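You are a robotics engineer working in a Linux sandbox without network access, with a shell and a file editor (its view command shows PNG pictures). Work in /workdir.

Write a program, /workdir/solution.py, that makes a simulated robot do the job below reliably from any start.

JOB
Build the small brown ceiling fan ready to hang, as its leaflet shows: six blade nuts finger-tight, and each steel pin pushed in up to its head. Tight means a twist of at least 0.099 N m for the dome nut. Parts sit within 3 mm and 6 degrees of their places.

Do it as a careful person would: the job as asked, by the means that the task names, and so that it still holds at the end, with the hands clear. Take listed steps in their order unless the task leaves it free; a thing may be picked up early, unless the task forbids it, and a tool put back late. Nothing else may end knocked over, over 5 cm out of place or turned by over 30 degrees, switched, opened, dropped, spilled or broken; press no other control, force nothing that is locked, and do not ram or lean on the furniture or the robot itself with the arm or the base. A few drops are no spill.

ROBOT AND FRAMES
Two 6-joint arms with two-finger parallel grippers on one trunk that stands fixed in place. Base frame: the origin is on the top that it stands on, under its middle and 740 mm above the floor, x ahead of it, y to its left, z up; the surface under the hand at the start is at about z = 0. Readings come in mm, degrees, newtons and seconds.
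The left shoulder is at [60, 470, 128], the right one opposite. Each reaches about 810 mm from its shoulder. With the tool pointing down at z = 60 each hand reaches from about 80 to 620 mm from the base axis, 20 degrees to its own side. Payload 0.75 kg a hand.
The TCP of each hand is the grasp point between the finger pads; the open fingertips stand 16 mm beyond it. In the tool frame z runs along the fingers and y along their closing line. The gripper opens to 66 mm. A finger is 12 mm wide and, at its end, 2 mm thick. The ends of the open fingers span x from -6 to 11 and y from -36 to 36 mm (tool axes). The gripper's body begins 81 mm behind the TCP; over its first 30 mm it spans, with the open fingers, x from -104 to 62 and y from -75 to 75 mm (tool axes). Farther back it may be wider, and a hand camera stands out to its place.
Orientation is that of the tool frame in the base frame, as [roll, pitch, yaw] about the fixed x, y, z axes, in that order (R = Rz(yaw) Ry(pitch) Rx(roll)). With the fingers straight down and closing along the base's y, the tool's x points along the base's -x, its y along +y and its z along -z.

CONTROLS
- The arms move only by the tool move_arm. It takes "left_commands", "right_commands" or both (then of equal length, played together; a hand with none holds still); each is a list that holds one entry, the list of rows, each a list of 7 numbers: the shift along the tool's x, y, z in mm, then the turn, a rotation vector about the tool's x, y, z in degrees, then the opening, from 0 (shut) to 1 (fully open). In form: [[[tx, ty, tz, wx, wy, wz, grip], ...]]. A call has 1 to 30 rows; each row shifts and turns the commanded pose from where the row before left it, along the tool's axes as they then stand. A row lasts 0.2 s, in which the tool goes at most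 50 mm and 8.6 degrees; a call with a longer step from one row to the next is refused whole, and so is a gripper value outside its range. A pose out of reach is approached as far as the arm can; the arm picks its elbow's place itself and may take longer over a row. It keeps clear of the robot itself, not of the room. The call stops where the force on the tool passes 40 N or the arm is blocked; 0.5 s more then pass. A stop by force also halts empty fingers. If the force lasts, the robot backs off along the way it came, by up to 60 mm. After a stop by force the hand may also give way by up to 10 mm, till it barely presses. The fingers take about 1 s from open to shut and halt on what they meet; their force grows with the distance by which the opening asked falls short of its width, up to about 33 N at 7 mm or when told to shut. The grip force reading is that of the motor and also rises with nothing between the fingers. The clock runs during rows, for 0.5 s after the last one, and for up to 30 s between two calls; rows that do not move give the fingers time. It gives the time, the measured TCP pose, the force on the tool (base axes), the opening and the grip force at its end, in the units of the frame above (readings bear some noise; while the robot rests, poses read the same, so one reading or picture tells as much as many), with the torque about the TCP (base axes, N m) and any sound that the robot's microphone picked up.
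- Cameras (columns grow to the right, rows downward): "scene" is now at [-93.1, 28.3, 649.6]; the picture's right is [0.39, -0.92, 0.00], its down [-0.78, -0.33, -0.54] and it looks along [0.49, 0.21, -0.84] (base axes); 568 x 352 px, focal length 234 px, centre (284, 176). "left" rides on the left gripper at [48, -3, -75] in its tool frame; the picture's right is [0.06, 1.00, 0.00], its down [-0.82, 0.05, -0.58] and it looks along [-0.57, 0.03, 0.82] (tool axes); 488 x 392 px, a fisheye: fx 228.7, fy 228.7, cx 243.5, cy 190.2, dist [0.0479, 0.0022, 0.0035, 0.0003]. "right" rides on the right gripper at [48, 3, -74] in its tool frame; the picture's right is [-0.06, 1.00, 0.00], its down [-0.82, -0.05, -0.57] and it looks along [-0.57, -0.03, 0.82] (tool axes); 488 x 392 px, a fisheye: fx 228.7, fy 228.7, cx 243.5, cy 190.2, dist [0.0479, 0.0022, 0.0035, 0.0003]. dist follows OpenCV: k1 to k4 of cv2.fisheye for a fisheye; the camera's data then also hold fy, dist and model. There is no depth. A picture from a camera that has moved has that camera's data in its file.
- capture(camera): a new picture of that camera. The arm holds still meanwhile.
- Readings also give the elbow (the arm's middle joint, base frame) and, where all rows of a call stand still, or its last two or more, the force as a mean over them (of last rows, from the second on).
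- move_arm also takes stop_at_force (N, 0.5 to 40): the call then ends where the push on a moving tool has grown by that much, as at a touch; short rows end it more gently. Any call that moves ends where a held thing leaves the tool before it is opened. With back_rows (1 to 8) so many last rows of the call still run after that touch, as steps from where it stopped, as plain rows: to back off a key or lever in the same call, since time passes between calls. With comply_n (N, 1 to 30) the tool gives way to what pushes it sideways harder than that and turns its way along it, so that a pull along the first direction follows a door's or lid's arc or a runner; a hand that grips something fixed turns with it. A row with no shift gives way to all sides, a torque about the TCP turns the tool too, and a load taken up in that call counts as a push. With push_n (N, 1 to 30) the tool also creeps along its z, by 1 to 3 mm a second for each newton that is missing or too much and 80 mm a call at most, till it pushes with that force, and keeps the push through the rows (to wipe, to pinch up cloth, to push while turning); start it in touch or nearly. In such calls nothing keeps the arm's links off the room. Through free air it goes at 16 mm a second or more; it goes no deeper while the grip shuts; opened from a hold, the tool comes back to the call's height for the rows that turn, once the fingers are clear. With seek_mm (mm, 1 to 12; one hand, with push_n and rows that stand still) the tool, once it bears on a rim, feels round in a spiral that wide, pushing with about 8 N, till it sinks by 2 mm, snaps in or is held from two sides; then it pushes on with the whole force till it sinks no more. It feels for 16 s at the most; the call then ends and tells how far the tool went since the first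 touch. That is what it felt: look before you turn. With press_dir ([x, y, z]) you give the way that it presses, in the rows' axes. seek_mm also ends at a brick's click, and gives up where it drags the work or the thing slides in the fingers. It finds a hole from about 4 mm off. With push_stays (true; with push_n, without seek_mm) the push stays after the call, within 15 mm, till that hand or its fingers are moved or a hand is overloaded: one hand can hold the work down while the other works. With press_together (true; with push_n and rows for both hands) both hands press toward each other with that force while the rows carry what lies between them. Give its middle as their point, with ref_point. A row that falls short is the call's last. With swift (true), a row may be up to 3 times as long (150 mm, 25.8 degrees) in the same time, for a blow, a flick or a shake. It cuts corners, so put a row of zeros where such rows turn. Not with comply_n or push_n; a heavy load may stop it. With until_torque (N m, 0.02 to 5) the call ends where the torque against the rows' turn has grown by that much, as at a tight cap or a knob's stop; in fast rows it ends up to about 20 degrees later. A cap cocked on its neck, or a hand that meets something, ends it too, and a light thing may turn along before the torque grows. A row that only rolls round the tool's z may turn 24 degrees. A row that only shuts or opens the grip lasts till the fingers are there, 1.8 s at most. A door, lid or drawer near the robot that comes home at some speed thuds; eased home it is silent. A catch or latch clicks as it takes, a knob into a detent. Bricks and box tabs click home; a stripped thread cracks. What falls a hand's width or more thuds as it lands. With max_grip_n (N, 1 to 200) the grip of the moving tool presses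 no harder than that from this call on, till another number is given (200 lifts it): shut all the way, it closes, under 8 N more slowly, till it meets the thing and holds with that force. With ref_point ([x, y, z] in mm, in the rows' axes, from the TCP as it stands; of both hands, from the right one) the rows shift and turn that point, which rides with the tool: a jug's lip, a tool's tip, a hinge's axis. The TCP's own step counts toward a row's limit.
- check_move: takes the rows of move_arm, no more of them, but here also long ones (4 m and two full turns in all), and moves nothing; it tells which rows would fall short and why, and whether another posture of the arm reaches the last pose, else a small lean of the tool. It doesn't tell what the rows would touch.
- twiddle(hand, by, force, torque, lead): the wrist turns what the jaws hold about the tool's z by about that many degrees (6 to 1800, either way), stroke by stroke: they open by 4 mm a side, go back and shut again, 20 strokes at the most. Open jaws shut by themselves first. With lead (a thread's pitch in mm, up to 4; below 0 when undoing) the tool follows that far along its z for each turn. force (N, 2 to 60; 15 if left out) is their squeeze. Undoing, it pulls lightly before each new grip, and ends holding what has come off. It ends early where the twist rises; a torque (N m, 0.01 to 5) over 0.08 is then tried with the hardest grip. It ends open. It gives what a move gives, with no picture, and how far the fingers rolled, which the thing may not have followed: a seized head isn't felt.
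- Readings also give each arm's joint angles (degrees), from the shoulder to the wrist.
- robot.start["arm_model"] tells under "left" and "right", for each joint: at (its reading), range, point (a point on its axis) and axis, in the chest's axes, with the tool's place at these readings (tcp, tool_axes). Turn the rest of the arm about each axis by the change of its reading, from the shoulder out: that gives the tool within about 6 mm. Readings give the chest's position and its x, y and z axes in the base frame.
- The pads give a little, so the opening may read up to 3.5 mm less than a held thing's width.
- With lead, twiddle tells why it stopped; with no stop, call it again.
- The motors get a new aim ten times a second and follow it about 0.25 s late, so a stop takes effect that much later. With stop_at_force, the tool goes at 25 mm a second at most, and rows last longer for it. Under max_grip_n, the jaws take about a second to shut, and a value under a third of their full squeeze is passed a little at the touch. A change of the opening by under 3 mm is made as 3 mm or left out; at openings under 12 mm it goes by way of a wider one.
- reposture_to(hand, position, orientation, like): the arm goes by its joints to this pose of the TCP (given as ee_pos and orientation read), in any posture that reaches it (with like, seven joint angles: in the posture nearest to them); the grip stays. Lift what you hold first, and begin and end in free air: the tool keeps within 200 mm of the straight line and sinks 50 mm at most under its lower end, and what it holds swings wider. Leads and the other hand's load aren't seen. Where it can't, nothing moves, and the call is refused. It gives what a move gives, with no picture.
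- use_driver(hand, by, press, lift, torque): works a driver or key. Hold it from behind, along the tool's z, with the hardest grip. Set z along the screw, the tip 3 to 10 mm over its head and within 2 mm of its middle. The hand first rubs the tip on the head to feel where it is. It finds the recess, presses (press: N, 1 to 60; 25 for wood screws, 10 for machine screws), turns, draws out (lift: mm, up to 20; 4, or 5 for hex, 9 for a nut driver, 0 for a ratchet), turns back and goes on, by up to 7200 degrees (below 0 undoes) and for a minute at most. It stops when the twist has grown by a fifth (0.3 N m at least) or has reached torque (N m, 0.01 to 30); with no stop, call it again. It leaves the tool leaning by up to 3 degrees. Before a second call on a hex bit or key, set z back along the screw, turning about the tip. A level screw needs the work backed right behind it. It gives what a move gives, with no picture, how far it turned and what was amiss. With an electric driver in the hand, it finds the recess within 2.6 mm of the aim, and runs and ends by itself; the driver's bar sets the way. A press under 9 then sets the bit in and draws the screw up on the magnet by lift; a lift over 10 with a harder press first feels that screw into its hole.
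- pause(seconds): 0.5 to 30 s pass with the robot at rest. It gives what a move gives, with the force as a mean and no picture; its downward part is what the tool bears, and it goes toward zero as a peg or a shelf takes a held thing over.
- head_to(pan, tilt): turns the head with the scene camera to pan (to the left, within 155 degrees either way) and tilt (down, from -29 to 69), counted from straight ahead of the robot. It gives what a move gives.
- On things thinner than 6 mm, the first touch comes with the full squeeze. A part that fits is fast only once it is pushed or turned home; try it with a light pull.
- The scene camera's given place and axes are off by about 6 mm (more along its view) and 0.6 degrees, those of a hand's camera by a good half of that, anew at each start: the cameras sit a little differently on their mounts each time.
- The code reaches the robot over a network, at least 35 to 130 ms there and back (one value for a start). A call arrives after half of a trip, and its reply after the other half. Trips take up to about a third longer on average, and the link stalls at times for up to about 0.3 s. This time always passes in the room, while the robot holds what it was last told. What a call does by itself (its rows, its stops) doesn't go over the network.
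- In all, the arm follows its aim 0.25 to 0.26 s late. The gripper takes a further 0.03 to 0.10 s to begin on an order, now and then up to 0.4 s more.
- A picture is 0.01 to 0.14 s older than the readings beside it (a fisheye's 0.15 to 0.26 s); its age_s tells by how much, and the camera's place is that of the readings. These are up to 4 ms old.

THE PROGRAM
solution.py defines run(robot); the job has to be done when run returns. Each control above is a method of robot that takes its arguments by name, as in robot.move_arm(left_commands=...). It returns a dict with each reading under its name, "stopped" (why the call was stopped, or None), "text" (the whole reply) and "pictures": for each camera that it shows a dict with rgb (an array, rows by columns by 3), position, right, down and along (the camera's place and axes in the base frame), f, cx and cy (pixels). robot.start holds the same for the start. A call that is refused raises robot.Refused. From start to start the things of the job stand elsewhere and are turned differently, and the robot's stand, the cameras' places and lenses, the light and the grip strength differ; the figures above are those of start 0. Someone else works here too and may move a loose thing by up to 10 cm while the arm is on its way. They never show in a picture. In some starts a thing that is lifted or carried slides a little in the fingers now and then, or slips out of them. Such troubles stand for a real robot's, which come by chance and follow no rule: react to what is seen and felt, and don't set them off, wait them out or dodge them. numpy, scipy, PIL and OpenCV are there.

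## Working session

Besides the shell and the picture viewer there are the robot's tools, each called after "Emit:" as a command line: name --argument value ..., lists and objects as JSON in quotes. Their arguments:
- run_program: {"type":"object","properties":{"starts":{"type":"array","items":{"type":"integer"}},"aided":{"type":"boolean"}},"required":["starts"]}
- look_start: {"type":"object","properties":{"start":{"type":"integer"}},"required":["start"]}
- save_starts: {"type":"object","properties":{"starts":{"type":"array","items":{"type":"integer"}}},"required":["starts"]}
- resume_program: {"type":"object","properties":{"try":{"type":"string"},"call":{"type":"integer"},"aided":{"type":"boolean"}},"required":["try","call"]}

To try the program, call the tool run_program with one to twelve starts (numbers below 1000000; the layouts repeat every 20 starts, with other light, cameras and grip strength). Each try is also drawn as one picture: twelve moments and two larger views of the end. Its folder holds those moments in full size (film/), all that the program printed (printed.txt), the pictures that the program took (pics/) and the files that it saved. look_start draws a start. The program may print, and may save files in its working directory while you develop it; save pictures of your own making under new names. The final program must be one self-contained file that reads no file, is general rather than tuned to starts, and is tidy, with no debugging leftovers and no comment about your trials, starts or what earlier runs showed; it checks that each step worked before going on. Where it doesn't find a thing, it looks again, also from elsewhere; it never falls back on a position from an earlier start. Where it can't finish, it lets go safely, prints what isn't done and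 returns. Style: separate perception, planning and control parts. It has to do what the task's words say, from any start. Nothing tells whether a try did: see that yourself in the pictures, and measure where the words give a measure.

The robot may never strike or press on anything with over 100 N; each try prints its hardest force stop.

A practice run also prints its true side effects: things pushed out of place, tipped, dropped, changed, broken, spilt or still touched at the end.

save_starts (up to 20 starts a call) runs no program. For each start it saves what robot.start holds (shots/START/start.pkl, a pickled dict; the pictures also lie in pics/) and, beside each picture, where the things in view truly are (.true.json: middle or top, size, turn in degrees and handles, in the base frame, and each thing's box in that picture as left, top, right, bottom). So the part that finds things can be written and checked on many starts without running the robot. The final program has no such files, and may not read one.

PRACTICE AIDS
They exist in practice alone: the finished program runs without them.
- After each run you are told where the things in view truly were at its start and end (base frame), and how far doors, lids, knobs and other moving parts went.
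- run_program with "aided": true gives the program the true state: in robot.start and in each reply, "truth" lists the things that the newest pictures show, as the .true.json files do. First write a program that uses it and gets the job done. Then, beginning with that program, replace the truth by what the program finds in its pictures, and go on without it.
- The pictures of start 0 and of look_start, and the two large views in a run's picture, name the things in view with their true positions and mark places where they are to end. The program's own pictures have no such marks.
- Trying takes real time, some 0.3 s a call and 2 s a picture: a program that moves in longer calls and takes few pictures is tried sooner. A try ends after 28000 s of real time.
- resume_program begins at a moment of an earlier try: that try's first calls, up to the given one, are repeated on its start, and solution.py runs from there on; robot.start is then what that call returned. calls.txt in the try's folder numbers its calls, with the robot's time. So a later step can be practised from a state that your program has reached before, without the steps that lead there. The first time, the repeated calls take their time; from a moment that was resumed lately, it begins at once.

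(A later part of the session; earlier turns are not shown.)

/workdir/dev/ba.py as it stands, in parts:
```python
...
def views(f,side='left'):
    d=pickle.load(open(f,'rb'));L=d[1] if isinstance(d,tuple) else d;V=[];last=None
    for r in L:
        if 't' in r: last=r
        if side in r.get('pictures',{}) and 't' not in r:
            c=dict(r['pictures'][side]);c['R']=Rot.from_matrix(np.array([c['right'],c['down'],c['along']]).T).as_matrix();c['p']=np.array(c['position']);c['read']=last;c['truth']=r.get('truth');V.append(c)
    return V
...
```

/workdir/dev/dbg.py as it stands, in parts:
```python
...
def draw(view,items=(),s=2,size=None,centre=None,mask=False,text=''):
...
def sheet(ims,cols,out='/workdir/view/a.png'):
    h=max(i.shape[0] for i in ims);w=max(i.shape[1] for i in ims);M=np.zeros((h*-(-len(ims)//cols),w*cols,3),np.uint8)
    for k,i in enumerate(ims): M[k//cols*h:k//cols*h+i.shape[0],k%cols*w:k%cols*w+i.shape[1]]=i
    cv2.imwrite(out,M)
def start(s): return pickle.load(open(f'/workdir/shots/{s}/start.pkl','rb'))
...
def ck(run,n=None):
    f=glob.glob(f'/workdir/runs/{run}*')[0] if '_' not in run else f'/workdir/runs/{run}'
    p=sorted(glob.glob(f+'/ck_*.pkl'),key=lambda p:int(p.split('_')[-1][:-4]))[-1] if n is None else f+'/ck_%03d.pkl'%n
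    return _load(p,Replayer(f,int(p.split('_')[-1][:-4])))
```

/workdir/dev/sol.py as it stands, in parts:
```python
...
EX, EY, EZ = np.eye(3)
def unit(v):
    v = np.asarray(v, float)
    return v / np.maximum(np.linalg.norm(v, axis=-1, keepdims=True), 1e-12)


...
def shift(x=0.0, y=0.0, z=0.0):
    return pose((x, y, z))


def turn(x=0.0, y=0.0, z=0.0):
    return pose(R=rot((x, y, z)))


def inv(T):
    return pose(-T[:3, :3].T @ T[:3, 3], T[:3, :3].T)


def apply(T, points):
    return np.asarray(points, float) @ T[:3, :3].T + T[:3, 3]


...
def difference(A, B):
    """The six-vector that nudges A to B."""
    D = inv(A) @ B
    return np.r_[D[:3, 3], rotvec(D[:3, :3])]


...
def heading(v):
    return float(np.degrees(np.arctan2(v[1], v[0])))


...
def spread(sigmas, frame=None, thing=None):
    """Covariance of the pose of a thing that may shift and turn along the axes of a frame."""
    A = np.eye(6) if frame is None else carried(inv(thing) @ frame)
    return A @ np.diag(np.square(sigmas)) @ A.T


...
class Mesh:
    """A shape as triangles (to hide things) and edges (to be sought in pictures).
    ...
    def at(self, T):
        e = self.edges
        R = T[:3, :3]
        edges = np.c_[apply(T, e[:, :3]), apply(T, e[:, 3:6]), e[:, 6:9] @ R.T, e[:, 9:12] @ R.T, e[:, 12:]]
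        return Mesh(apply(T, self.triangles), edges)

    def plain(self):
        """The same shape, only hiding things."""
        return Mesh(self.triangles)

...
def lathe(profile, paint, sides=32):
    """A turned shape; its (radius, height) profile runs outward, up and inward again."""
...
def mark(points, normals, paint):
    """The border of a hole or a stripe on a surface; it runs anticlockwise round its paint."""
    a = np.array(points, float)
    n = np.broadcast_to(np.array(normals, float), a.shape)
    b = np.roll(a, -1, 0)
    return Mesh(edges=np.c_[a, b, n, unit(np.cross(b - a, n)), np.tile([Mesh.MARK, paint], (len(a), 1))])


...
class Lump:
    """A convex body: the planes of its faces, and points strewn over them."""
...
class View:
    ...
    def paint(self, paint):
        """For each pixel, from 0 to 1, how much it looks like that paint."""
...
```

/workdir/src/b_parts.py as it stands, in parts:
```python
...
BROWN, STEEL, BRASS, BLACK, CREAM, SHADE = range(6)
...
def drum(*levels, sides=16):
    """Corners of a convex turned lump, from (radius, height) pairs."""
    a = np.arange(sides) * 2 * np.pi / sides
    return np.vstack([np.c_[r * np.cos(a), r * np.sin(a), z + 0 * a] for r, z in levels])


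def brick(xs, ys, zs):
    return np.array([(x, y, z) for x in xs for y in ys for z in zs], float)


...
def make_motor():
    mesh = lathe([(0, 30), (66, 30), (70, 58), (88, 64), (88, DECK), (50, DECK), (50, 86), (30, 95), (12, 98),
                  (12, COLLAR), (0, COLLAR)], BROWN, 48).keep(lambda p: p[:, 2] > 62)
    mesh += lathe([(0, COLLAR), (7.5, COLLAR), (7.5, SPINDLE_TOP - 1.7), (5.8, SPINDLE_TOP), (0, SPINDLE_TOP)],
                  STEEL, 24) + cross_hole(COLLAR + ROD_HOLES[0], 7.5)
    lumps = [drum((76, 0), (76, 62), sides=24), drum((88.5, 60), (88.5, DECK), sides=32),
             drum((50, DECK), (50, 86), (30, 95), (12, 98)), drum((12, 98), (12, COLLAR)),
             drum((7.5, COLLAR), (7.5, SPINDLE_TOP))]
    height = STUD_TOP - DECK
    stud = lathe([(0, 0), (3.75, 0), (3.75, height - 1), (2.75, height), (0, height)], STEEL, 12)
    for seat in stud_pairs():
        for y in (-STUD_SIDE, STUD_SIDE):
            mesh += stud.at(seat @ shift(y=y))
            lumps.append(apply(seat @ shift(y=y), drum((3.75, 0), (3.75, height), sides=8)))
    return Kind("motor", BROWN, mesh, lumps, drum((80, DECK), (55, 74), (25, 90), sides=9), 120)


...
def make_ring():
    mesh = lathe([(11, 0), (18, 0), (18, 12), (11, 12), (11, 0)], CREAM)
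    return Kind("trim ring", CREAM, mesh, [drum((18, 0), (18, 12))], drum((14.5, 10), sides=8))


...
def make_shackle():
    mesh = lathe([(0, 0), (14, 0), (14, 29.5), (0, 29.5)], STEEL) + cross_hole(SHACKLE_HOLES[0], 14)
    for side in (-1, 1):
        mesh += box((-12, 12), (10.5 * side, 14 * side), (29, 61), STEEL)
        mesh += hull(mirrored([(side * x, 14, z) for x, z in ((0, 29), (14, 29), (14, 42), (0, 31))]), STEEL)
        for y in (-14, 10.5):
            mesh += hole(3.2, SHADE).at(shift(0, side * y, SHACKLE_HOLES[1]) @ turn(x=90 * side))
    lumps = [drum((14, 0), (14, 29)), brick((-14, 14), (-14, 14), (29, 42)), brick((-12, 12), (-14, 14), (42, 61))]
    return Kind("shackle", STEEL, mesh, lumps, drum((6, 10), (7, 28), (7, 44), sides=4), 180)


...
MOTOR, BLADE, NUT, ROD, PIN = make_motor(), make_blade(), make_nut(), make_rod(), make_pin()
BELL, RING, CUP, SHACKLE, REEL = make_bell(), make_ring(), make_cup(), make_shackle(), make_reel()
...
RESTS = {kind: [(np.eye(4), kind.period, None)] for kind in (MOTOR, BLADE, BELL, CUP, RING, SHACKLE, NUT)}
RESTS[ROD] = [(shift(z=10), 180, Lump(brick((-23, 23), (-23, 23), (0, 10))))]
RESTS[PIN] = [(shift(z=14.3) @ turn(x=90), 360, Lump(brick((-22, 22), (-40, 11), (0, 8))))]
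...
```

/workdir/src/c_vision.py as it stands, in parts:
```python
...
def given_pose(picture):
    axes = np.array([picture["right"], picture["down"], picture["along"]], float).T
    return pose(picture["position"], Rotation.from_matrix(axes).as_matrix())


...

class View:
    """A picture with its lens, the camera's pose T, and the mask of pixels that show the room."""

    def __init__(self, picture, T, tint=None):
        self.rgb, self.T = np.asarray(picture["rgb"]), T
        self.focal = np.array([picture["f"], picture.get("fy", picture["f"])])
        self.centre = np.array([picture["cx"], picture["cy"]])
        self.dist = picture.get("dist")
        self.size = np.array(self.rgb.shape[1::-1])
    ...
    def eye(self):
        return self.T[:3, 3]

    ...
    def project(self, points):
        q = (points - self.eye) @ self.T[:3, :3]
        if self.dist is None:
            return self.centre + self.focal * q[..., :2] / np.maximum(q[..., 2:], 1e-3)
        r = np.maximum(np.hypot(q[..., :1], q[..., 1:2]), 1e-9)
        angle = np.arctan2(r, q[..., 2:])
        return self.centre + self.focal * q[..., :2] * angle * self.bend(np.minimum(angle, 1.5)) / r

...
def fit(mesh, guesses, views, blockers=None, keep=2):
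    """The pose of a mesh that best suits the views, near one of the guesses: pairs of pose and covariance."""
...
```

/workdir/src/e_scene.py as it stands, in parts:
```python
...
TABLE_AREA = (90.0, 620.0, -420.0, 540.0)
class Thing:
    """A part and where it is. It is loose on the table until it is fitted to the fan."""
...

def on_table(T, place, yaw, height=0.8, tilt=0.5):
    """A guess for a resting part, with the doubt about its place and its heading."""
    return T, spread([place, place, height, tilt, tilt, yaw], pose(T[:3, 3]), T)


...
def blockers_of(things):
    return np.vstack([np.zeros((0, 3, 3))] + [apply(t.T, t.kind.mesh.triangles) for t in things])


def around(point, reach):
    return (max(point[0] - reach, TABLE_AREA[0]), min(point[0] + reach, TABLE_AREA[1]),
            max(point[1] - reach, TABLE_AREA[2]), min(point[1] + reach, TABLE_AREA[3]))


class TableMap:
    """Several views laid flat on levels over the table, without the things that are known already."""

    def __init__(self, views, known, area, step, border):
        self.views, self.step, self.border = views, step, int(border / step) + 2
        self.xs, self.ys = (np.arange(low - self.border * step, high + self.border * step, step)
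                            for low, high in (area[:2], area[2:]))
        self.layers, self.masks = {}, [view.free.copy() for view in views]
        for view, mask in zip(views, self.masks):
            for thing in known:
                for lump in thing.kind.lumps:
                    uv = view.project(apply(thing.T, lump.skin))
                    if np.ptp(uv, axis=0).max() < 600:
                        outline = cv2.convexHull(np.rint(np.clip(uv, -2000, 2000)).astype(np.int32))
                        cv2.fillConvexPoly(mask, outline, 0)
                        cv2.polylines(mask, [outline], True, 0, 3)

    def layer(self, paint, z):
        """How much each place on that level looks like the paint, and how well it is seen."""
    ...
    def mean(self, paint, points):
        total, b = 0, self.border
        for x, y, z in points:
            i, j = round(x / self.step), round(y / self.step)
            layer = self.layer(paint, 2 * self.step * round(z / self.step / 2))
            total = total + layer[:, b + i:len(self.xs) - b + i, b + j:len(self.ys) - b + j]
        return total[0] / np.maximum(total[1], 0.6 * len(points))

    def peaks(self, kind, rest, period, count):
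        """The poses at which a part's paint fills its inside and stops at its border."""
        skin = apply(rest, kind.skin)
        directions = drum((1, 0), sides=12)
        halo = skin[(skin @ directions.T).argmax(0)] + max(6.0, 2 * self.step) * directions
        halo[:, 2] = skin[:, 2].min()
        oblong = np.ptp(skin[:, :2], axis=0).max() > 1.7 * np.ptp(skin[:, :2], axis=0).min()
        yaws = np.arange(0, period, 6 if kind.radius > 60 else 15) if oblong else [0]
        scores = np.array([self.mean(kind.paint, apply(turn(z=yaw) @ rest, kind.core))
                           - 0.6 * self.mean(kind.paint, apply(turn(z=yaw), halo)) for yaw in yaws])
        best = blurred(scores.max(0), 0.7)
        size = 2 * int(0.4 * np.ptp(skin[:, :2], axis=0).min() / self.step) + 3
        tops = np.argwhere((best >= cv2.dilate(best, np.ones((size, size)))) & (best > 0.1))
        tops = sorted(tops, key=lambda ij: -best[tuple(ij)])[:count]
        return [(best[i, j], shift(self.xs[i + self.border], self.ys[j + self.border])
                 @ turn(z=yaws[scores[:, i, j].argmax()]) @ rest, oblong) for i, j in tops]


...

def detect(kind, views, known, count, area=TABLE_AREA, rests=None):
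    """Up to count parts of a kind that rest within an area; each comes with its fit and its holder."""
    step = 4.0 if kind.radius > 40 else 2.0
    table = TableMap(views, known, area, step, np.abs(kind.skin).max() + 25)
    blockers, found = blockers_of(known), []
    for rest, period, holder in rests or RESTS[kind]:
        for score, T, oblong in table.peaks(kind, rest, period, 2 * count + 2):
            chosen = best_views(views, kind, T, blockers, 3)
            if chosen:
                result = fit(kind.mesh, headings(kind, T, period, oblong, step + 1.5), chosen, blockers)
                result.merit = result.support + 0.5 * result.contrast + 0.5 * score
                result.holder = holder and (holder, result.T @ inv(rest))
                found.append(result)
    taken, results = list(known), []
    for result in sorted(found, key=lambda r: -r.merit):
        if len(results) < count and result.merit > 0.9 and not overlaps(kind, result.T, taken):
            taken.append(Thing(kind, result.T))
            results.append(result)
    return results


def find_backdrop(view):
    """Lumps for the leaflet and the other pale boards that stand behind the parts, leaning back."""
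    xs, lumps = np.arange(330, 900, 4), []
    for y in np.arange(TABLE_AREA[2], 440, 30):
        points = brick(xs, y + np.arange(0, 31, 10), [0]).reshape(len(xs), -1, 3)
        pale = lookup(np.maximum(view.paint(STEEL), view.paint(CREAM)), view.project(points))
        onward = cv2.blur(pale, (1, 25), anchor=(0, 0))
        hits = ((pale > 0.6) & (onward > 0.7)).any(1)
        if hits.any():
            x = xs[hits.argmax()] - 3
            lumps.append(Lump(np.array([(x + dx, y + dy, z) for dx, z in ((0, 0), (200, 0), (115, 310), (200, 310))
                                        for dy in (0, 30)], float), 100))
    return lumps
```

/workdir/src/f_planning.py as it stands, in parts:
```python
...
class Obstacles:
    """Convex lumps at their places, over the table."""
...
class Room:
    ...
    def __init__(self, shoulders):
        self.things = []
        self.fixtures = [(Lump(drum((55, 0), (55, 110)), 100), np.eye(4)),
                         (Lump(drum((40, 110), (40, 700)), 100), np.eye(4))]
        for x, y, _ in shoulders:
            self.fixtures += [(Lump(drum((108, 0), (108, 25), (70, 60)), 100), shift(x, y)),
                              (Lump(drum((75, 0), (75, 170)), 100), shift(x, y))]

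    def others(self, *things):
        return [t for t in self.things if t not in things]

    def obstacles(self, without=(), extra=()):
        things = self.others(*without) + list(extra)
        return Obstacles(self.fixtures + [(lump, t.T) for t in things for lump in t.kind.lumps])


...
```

View /workdir/view/a.png

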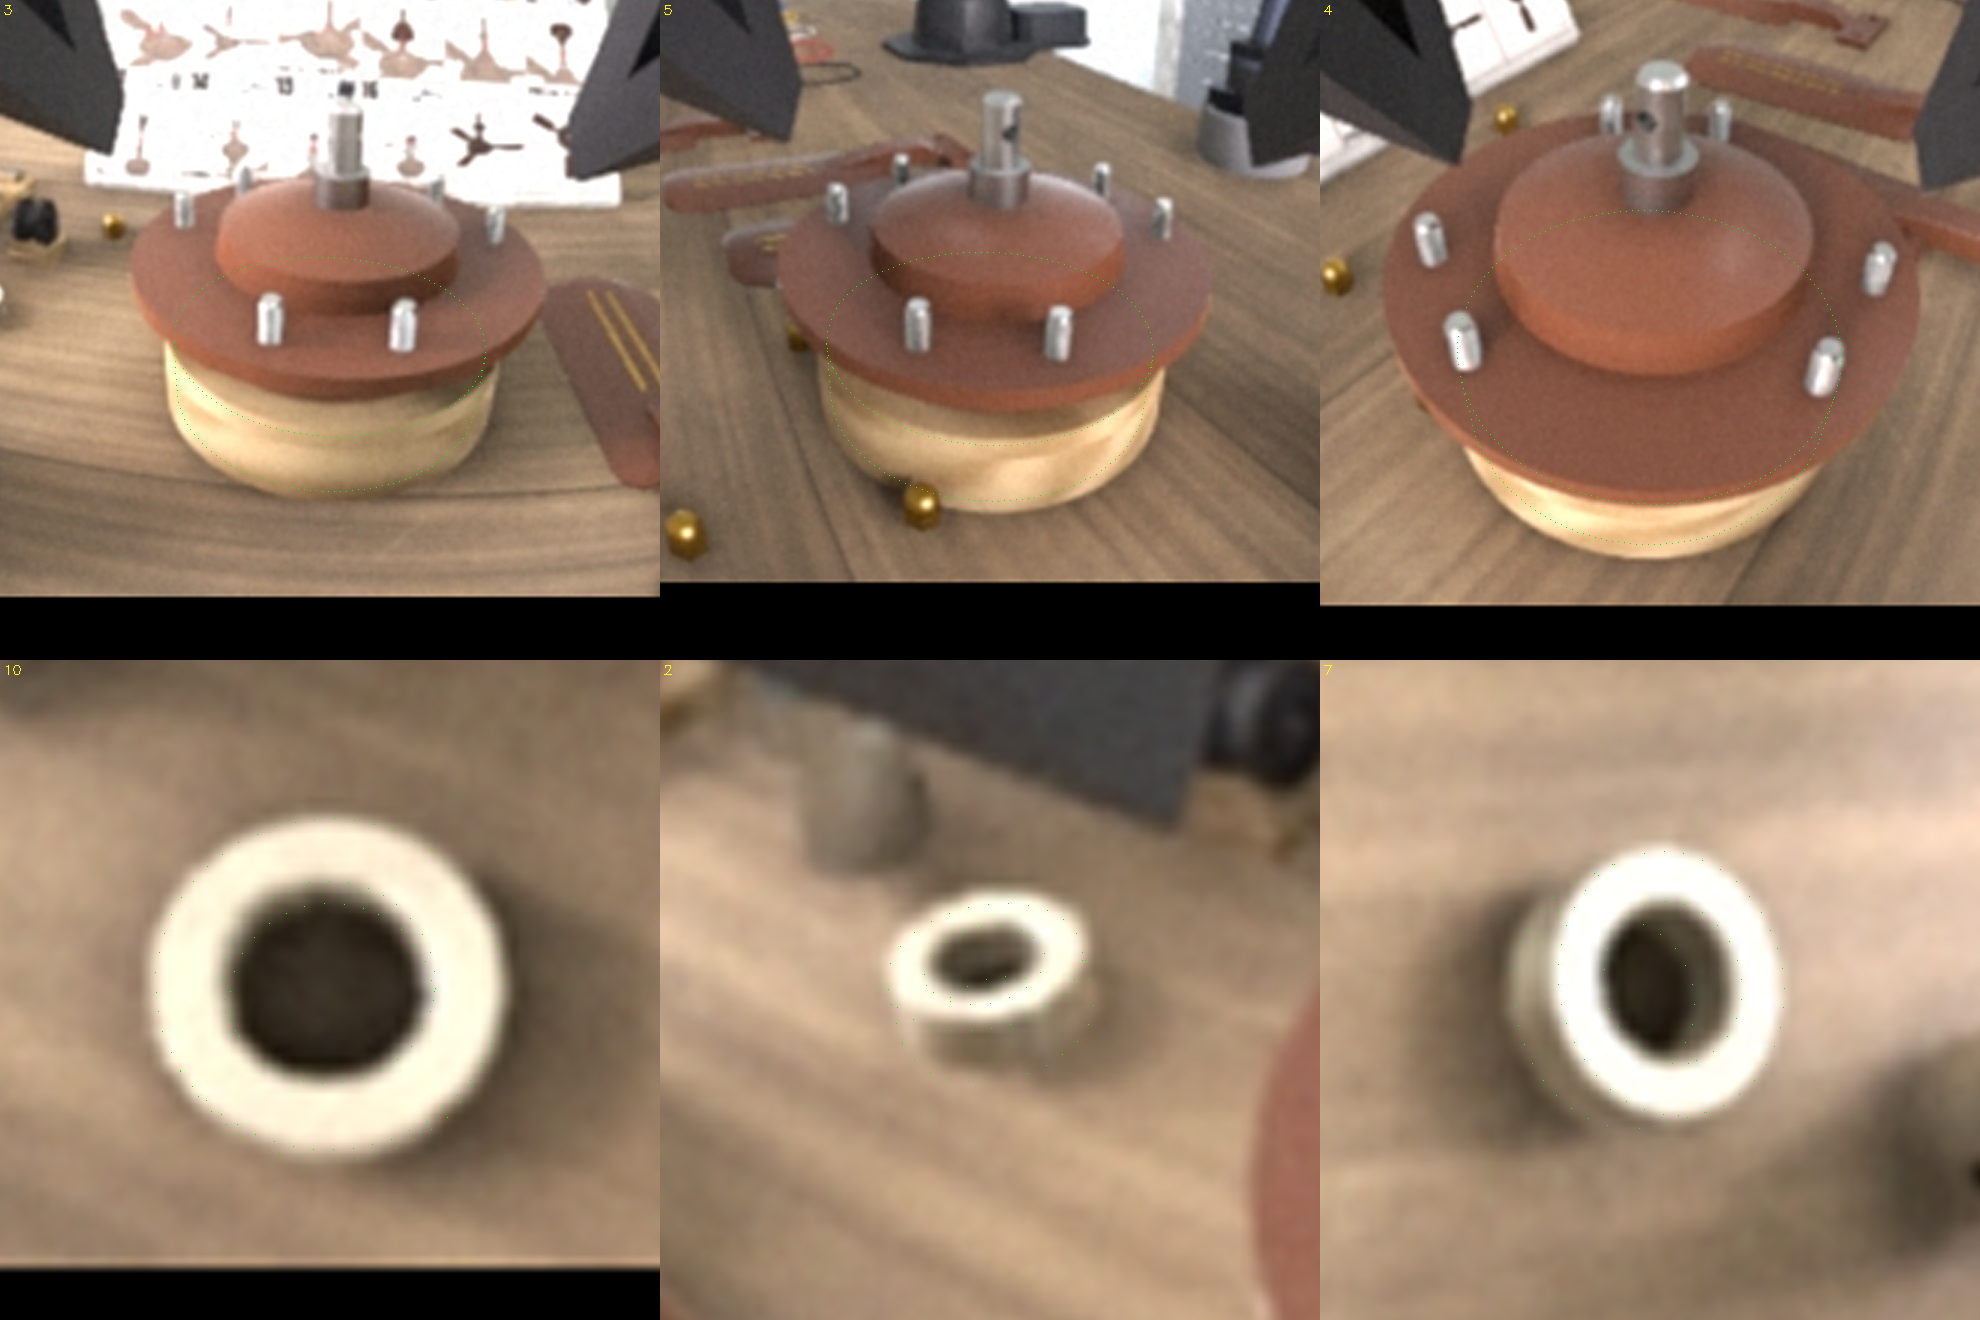

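```bash
cd /workdir && python - <<'E'
s=open('src/b_parts.py').read()
s=s.replace("drum((76, 0), (76, 62), sides=24)","drum((74.3, 0), (74.3, 62), sides=32)")
s=s.replace("""    mesh = lathe([(11, 0), (18, 0), (18, 12), (11, 12), (11, 0)], CREAM)
""","""    mesh = lathe([(11, 0), (18, 0), (18, 12), (11, 12), (11, 0)], CREAM).plain()
    face = mark(drum((18.05, 0), sides=32), EZ, CREAM) + mark(drum((11.03, 0), sides=32)[::-1], EZ, CREAM)
    mesh += face.at(shift(z=12)) + face.at(turn(x=180))
""")
s=s.replace("Lump(brick((-23, 23), (-23, 23), (0, 10))))]","Lump(brick((-23, 23), (-23, 23), (0, 10))))]")
open('src/b_parts.py','w').write(s)

s=open('src/e_scene.py').read()
s=s.replace('''    """Several views laid flat on levels over the table, without the things that are known already."""

    def __init__(self, views, known, area, step, border):''','''    """Several views laid flat on levels over the table, without the lumps that are known already."""

    def __init__(self, views, lumps, area, step, border):''')
s=s.replace('''            for thing in known:
                for lump in thing.kind.lumps:
                    uv = view.project(apply(thing.T, lump.skin))
                    if np.ptp(uv, axis=0).max() < 600:
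                        outline = cv2.convexHull(np.rint(np.clip(uv, -2000, 2000)).astype(np.int32))
                        cv2.fillConvexPoly(mask, outline, 0)
                        cv2.polylines(mask, [outline], True, 0, 3)
''','''            for lump, T in lumps:
                points = apply(T, lump.skin)
                ahead = points[unit(points - view.eye) @ view.T[:3, 2] > 0.2]
                if len(ahead) > 2:
                    blank(mask, view.project(ahead), 3)
''')
s=s.replace('''def detect(kind, views, known, count, area=TABLE_AREA, rests=None):''','''def detect(kind, views, known, count, area=TABLE_AREA, boards=()):''')
s=s.replace("table = TableMap(views, known, area, step, np.abs(kind.skin).max() + 25)","table = TableMap(views, lumps_of(known) + list(boards), area, step, np.abs(kind.skin).max() + 25)")
s=s.replace("in rests or RESTS[kind]:","in RESTS[kind]:")
s=s.replace('''def around(point, reach):''','''def lumps_of(things):
    return [(lump, t.T) for t in things for lump in t.kind.lumps]


def around(point, reach):''')
s=s.replace('''            lumps.append(Lump(np.array([(x + dx, y + dy, z) for dx, z in ((0, 0), (200, 0), (115, 310), (200, 310))
                                        for dy in (0, 30)], float), 100))''','''            corners = [(x + dx, y + dy, z) for dx, z in ((0, 0), (200, 0), (115, 310), (200, 310)) for dy in (0, 30)]
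            lumps.append((Lump(np.array(corners, float), 100), np.eye(4)))''')
s=s.replace("def on_table(T, place, yaw, height=0.8, tilt=0.5):","def on_table(T, place, yaw, height=0.6, tilt=0.4):")
open('src/e_scene.py','w').write(s)

s=open('src/c_vision.py').read()
s=s.replace('''                outline = cv2.convexHull(np.rint(np.clip(uv, -2000, 2000)).astype(np.int32))
                cv2.fillConvexPoly(self.free, outline, 0)
                cv2.polylines(self.free, [outline], True, 0, 5)
''','''                blank(self.free, uv, 5)
''')
s=s.replace('''class View:''','''def blank(mask, uv, border):
    """Clear the convex hull of some pixels, and a border round it."""
    outline = cv2.convexHull(np.rint(np.clip(uv, -2000, 2000)).astype(np.int32))
    cv2.fillConvexPoly(mask, outline, 0)
    cv2.polylines(mask, [outline], True, 0, border)


class View:''')
open('src/c_vision.py','w').write(s)

s=open('src/f_planning.py').read()
s=s.replace('''        self.things = []
        self.fixtures''','''        self.things, self.holders, self.boards = [], [], []
        self.fixtures''')
s=s.replace('''        things = self.others(*without) + list(extra)
        return Obstacles(self.fixtures + [(lump, t.T) for t in things for lump in t.kind.lumps])''','''        return Obstacles(self.fixtures + self.boards + self.holders + lumps_of(self.others(*without)) + list(extra))''')
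open('src/f_planning.py','w').write(s)
E
cat > /tmp/a.py <<'E'
exec(open('/workdir/dev/dbg.py').read())
job=ck('010'); R=job.robot
p=R.start['pictures']['scene']; scene=View(p,given_pose(p))
known=[t for t in job.room.things if t.kind not in (PIN,)]
whole = sum((t.kind.mesh.at(t.T) for t in known if t.kind.paint == BROWN), Mesh())
error = fit(whole, [(np.eye(4), spread([6, 6, 12, 1, 1, 1], scene.T, np.eye(4)))], [scene]); print(error.support,difference(np.eye(4),error.T))
scene.T = inv(error.T) @ scene.T
boards=find_backdrop(scene); print([(int(l.corners[:,0].min()),int(l.corners[:,1].min())) for l,_ in boards])
known=[t for t in known if t.kind is not RING]
for k,n in ((RING,1),(SHACKLE,1),(PIN,3)):
    t0=time.time()
    res=detect(k,job.views,known,n+2,(90,620,0,540),boards)
    for r in res: print(k.name,apply(r.T,k.middle),heading(r.T[:3,0]),'merit %.2f sup %.2f con %.2f n %d'%(r.merit,r.support,r.contrast,r.count))
    print(time.time()-t0)
    known+=[Thing(k,r.T) for r in res[:n]]
sheet([draw(job.views[k],[(t.kind.mesh,t.T,(0,255,0),blockers_of([o for o in known if o is not t])) for t in known],s=3,size=220,centre=(440,410,20),text=k) for k in (0,1,9,10,11,7)],3)
E
python /tmp/a.py
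```

```text
0.9100981983711913 [  3.46  -0.2  -10.52  -0.08  -0.15   0.86]
[(475, -420), (475, -390), (479, -360), (751, -330), (751, -300), (747, -270), (747, -240), (747, -210), (747, -180), (743, -150), (671, -120), (555, -90), (555, -60), (555, -30), (555, 0), (555, 30), (555, 60), (555, 90), (551, 120), (551, 150), (551, 180), (551, 210), (551, 240), (551, 270), (551, 300), (551, 330), (579, 360), (671, 390), (747, 420)]
trim ring [361.7  344.43   3.14] 0.0017258110084958313 merit 1.43 sup 1.00 con 0.00 n 206
0.9955832958221436
2.2597310543060303
pin [447.95 412.43  13.02] -0.28679629376601445 merit 1.61 sup 0.87 con 0.80 n 156
1.4408318996429443
```

View /workdir/view/a.png

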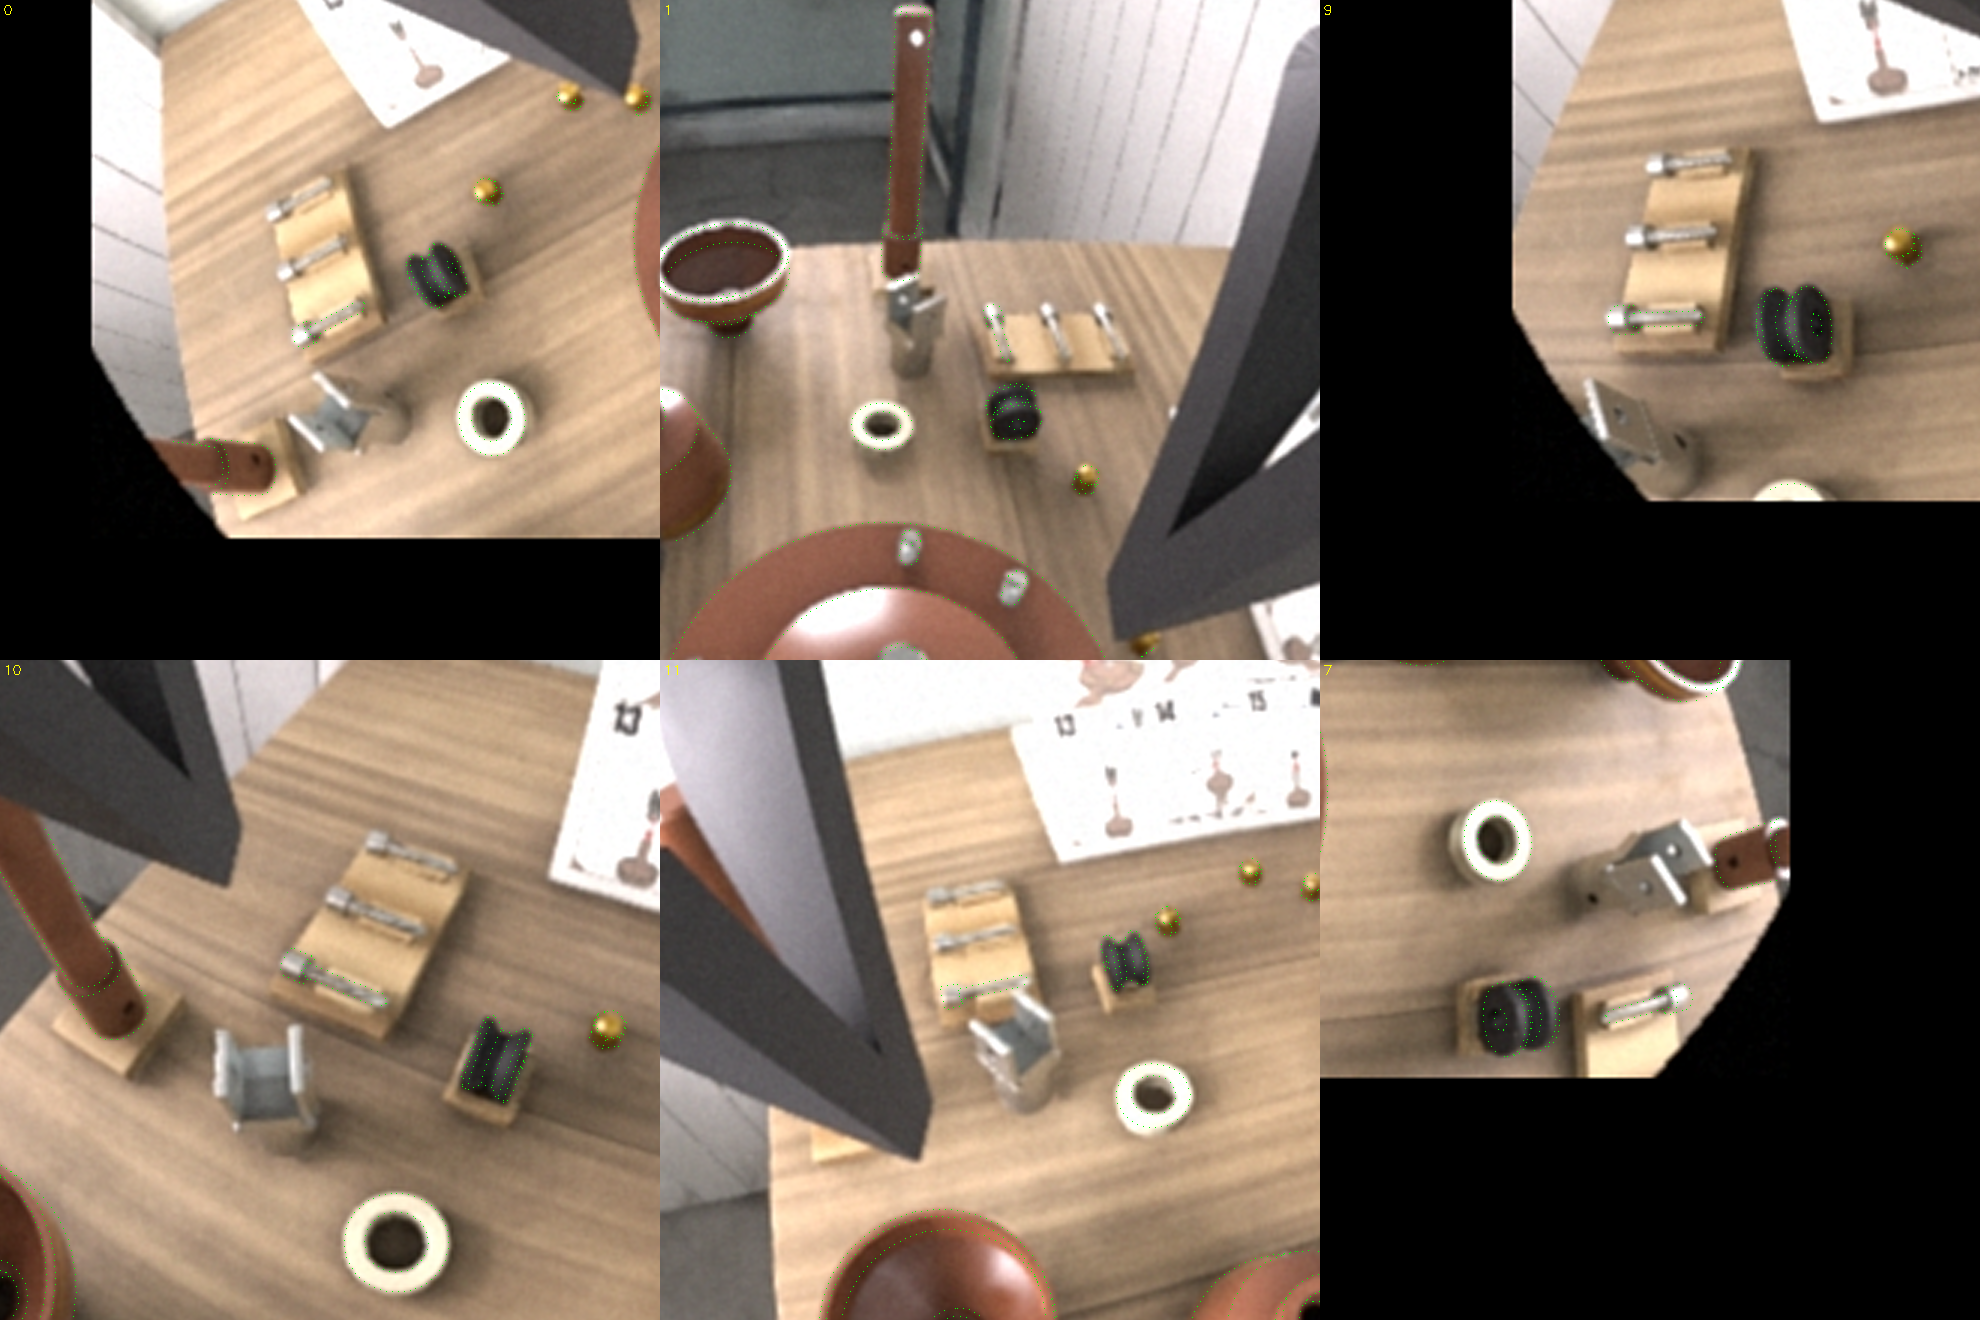

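```bash
cd /workdir && python - <<'E'
s=open('src/e_scene.py').read()
s=s.replace('''        scores = np.array([self.mean(kind.paint, apply(turn(z=yaw) @ rest, kind.core))
                           - 0.6 * self.mean(kind.paint, apply(turn(z=yaw), halo)) for yaw in yaws])
''','''        scores = []
        for yaw in yaws:
            sides = np.array([self.mean(kind.paint, side) for side in apply(turn(z=yaw), halo).reshape(4, 3, 3)])
            inside = self.mean(kind.paint, apply(turn(z=yaw) @ rest, kind.core))
            scores.append(inside - 0.5 * sides.mean(0) - 0.5 * sides.max(0))
        scores = np.array(scores)
''')
s=s.replace("(best > 0.1))","(best > 0.05))")
open('src/e_scene.py','w').write(s)
s=open('src/b_parts.py').read()
s=s.replace("drum((6, 10), (7, 28), (7, 44), sides=4), 180)","drum((7, 34), (9, 46), (11, 58), sides=4), 180)")
open('src/b_parts.py','w').write(s)
E
cat > /tmp/a.py <<'E'
exec(open('/workdir/dev/dbg.py').read())
job=ck('010'); R=job.robot
print([ (t['name'],t['size']) for t in R.start['truth']])
p=R.start['pictures']['scene']; scene=View(p,given_pose(p))
known=[t for t in job.room.things if t.kind not in (PIN,)]
whole = sum((t.kind.mesh.at(t.T) for t in known if t.kind.paint == BROWN), Mesh())
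error = fit(whole, [(np.eye(4), spread([6, 6, 12, 1, 1, 1], scene.T, np.eye(4)))], [scene])
scene.T = inv(error.T) @ scene.T
boards=find_backdrop(scene)
tm=TableMap(job.views,lumps_of(known)+boards,(90,620,0,540),2,80)
for k,n in ((SHACKLE,1),(PIN,3)):
    for sc,T,_ in tm.peaks(k,RESTS[k][0][0],RESTS[k][0][1],8): print(k.name,round(sc,2),apply(T,k.middle))
    t0=time.time()
    res=detect(k,job.views,known,n+2,(90,620,0,540),boards)
    for r in res: print(k.name,apply(r.T,k.middle),heading(r.T[:3,0]),'merit %.2f sup %.2f con %.2f n %d'%(r.merit,r.support,r.contrast,r.count))
    print(time.time()-t0)
ims=[cv2.resize(np.uint8(np.dstack([tm.layer(STEEL,z)[0]]*3)[::-1,::-1]*255),None,fx=1.5,fy=1.5) for z in (12,36,56)]
ims+=[cv2.resize(np.uint8(np.dstack([job.views[k].paint(STEEL)]*3)[::-1,::-1]*255),None,fx=1,fy=1) for k in (1,9,10)]
sheet(ims,3)
E
python /tmp/a.py
```

```text
[('short fan blade', [244.0, 80.0, 16.0]), ('short fan blade', [244.0, 80.0, 16.0]), ('short fan blade', [244.0, 80.0, 16.0]), ('down rod', [28.0, 28.0, 190.0]), ('steel pin', [13.0, 13.0, 48.0]), ('bell canopy', [90.0, 90.0, 66.0]), ('trim ring', [36.0, 36.0, 12.0]), ('cup canopy', [88.0, 88.0, 54.0]), ('shackle', [28.0, 28.0, 61.0]), ('steel pin', [13.0, 13.0, 48.0]), ('rubber reel', [30.0, 30.0, 19.0]), ('steel pin', [13.0, 13.0, 48.0]), ('dome nut', [13.0, 15.0, 15.0]), ('dome nut', [13.0, 15.0, 15.0]), ('dome nut', [13.0, 15.0, 15.0]), ('dome nut', [13.0, 15.0, 15.0])]
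shackle 0.9 [488.  508.   30.5]
shackle 0.9 [464.  510.   30.5]
shackle 0.89 [510.  510.   30.5]
shackle 0.88 [612.  508.   30.5]
shackle 0.88 [562.  508.   30.5]
shackle 0.88 [586.  508.   30.5]
shackle 0.79 [420.  516.   30.5]
shackle 0.79 [382.  514.   30.5]
2.462445020675659
pin 0.67 [147.66 439.12  14.3 ]
pin 0.65 [139.92 432.08  14.3 ]
pin 0.64 [147.75 460.    14.3 ]
pin 0.62 [147.75 484.    14.3 ]
pin 0.62 [147.76 484.31  14.3 ]
pin 0.58 [528.   424.25  14.3 ]
pin 0.56 [486.   424.25  14.3 ]
pin 0.55 [448.   415.75  14.3 ]
pin [447.98 412.46  12.98] -0.32859814641196405 merit 1.55 sup 0.87 con 0.81 n 156
pin [528.29 411.97  14.36] 2.9881316145181507 merit 1.48 sup 0.84 con 0.73 n 127
pin [488.29 412.25  14.14] 4.451012236448728 merit 1.43 sup 0.82 con 0.66 n 136
1.4580140113830566
```

View /workdir/view/a.png

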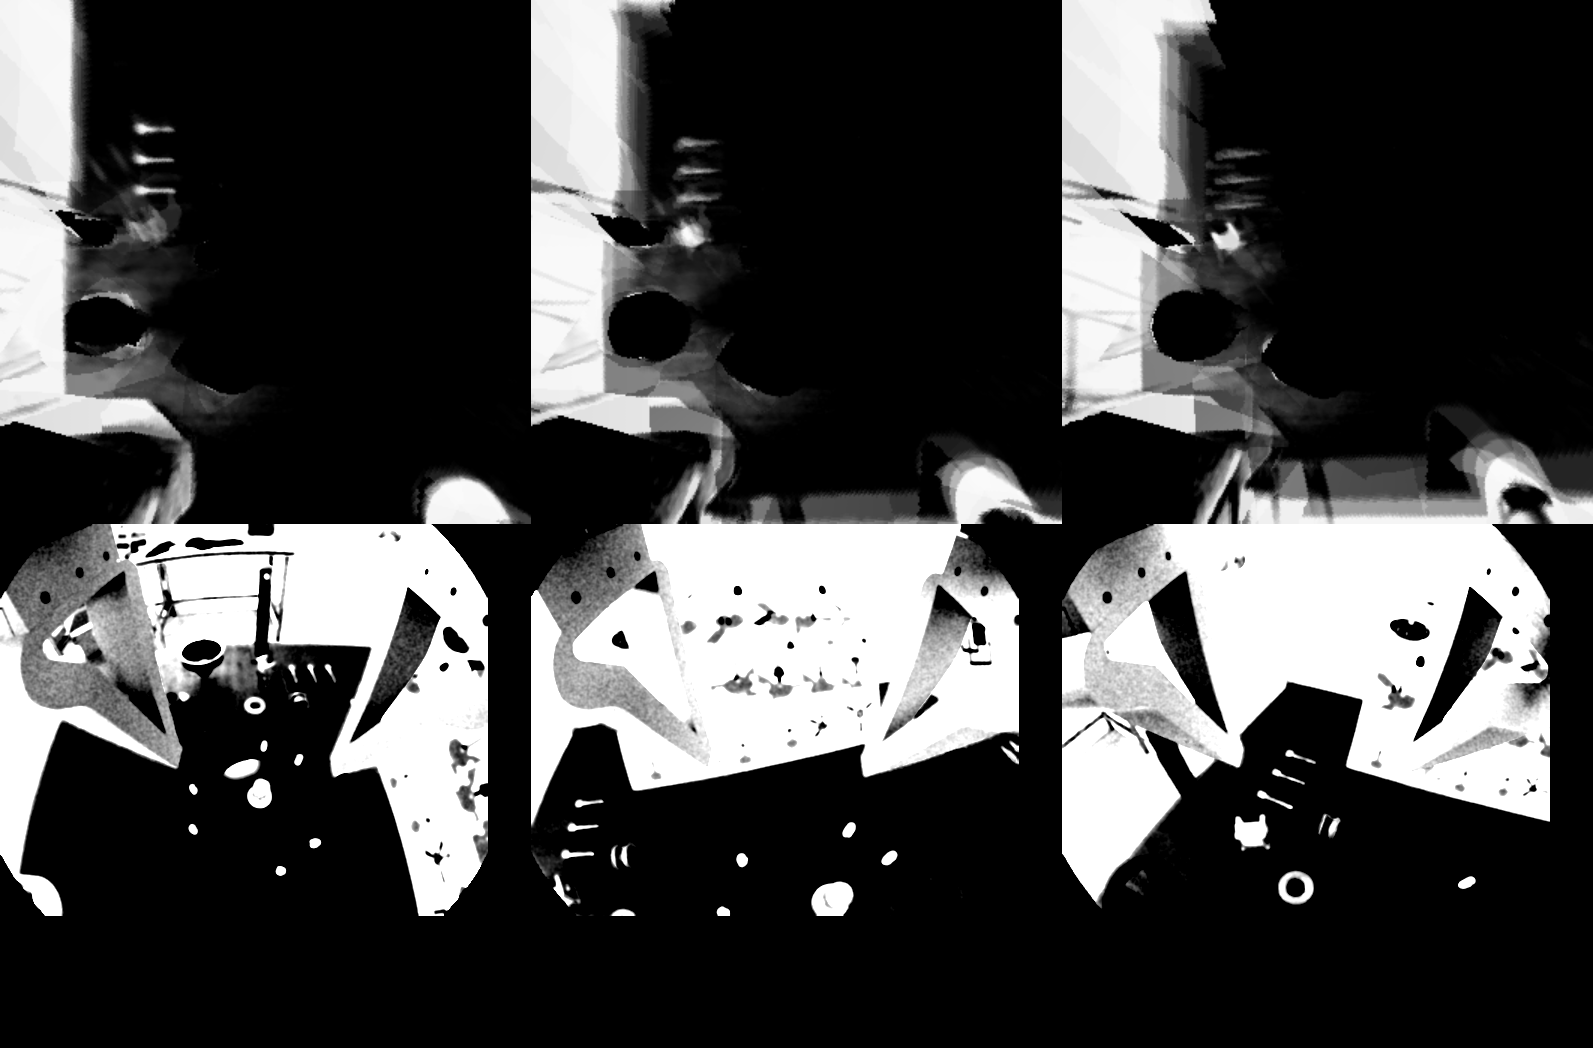

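```bash
cd /workdir && python - <<'E'
s=open('src/e_scene.py').read()
s=s.replace("        halo[:, 2] = skin[:, 2].min()\n","        halo[:, 2] = apply(rest, kind.core)[:, 2].mean()\n")
s=s.replace("area=TABLE_AREA, boards=()):","area=TABLE_AREA, fixtures=()):").replace("lumps_of(known) + list(boards)","lumps_of(known) + list(fixtures)")
s=s.replace("table.peaks(kind, rest, period, 2 * count + 2)","table.peaks(kind, rest, period, 2 * count + 3)")
open('src/e_scene.py','w').write(s)
E
sed -i 's/^boards=find_backdrop(scene)/boards=find_backdrop(scene)+job.room.fixtures[:6]/' /tmp/a.py; python /tmp/a.py
```

```text
[('short fan blade', [244.0, 80.0, 16.0]), ('short fan blade', [244.0, 80.0, 16.0]), ('short fan blade', [244.0, 80.0, 16.0]), ('down rod', [28.0, 28.0, 190.0]), ('steel pin', [13.0, 13.0, 48.0]), ('bell canopy', [90.0, 90.0, 66.0]), ('trim ring', [36.0, 36.0, 12.0]), ('cup canopy', [88.0, 88.0, 54.0]), ('shackle', [28.0, 28.0, 61.0]), ('steel pin', [13.0, 13.0, 48.0]), ('rubber reel', [30.0, 30.0, 19.0]), ('steel pin', [13.0, 13.0, 48.0]), ('dome nut', [13.0, 15.0, 15.0]), ('dome nut', [13.0, 15.0, 15.0]), ('dome nut', [13.0, 15.0, 15.0]), ('dome nut', [13.0, 15.0, 15.0])]
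shackle 0.59 [386.  408.   30.5]
shackle 0.34 [166.  472.   30.5]
shackle 0.33 [172.  450.   30.5]
shackle 0.32 [160.  504.   30.5]
shackle 0.26 [156.  538.   30.5]
shackle 0.15 [430.  406.   30.5]
shackle 0.14 [500.  404.   30.5]
shackle 0.12 [466.  406.   30.5]
shackle [387.22 403.58  29.87] 31.376646530736988 merit 1.08 sup 0.64 con 0.30 n 565
2.6482841968536377
pin 0.73 [528.   413.75  14.3 ]
pin 0.7 [488.   415.75  14.3 ]
pin 0.66 [446.   413.75  14.3 ]
pin 0.65 [526.   418.25  14.3 ]
pin 0.63 [486.   420.25  14.3 ]
pin 0.59 [446.   420.25  14.3 ]
pin 0.49 [170.   452.25  14.3 ]
pin 0.44 [172.   499.75  14.3 ]
pin [448.04 412.52  12.93] -0.4311960714621684 merit 1.61 sup 0.87 con 0.81 n 156
pin [528.34 412.03  14.32] 3.150079859915724 merit 1.54 sup 0.85 con 0.73 n 127
pin [488.39 412.37  14.25] 4.7101975590734 merit 1.51 sup 0.84 con 0.65 n 137
1.4601948261260986
```

```bash
cd /workdir && ls -la src && grep -n "def detect" -A24 src/e_scene.py && grep -n "def obstacles" -B12 -A3 src/f_planning.py
```

```text
total 92
drwxr-xr-x  2 agent agent  4096 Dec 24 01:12 .
drwxr-xr-x 10 agent agent  4096 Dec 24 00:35 ..
-rw-r--r--  1 agent agent  7866 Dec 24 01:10 a_geometry.py
-rw-r--r--  1 agent agent  8498 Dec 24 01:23 b_parts.py
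-rw-r--r--  1 agent agent 17034 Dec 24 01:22 c_vision.py
-rw-r--r--  1 agent agent  8414 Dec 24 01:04 d_chain.py
-rw-r--r--  1 agent agent  7598 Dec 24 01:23 e_scene.py
-rw-r--r--  1 agent agent  7223 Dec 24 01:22 f_planning.py
-rw-r--r--  1 agent agent  7190 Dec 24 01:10 h_control.py
-rw-r--r--  1 agent agent  6047 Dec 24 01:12 i_survey.py
127:def detect(kind, views, known, count, area=TABLE_AREA, fixtures=()):
128-    """Up to count parts of a kind that rest within an area; each comes with its fit and its holder."""
129-    step = 4.0 if kind.radius > 40 else 2.0
130-    table = TableMap(views, lumps_of(known) + list(fixtures), area, step, np.abs(kind.skin).max() + 25)
131-    blockers, found = blockers_of(known), []
132-    for rest, period, holder in RESTS[kind]:
133-        for score, T, oblong in table.peaks(kind, rest, period, 2 * count + 3):
134-            chosen = best_views(views, kind, T, blockers, 3)
135-            if chosen:
136-                result = fit(kind.mesh, headings(kind, T, period, oblong, step + 1.5), chosen, blockers)
137-                result.merit = result.support + 0.5 * result.contrast + 0.5 * score
138-                result.holder = holder and (holder, result.T @ inv(rest))
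139-                found.append(result)
140-    taken, results = list(known), []
141-    for result in sorted(found, key=lambda r: -r.merit):
142-        if len(results) < count and result.merit > 0.9 and not overlaps(kind, result.T, taken):
143-            taken.append(Thing(kind, result.T))
144-            results.append(result)
145-    return results
146-
147-
148-def find_backdrop(view):
149-    """Lumps for the leaflet and the other pale boards that stand behind the parts, leaning back."""
150-    xs, lumps = np.arange(330, 900, 4), []
151-    for y in np.arange(TABLE_AREA[2], 440, 30):
31-
32-    def __init__(self, shoulders):
33-        self.things, self.holders, self.boards = [], [], []
34-        self.fixtures = [(Lump(drum((55, 0), (55, 110)), 100), np.eye(4)),
35-                         (Lump(drum((40, 110), (40, 700)), 100), np.eye(4))]
36-        for x, y, _ in shoulders:
37-            self.fixtures += [(Lump(drum((108, 0), (108, 25), (70, 60)), 100), shift(x, y)),
38-                              (Lump(drum((75, 0), (75, 170)), 100), shift(x, y))]
39-
40-    def others(self, *things):
41-        return [t for t in self.things if t not in things]
42-
43:    def obstacles(self, without=(), extra=()):
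44-        return Obstacles(self.fixtures + self.boards + self.holders + lumps_of(self.others(*without)) + list(extra))
45-
46-
```

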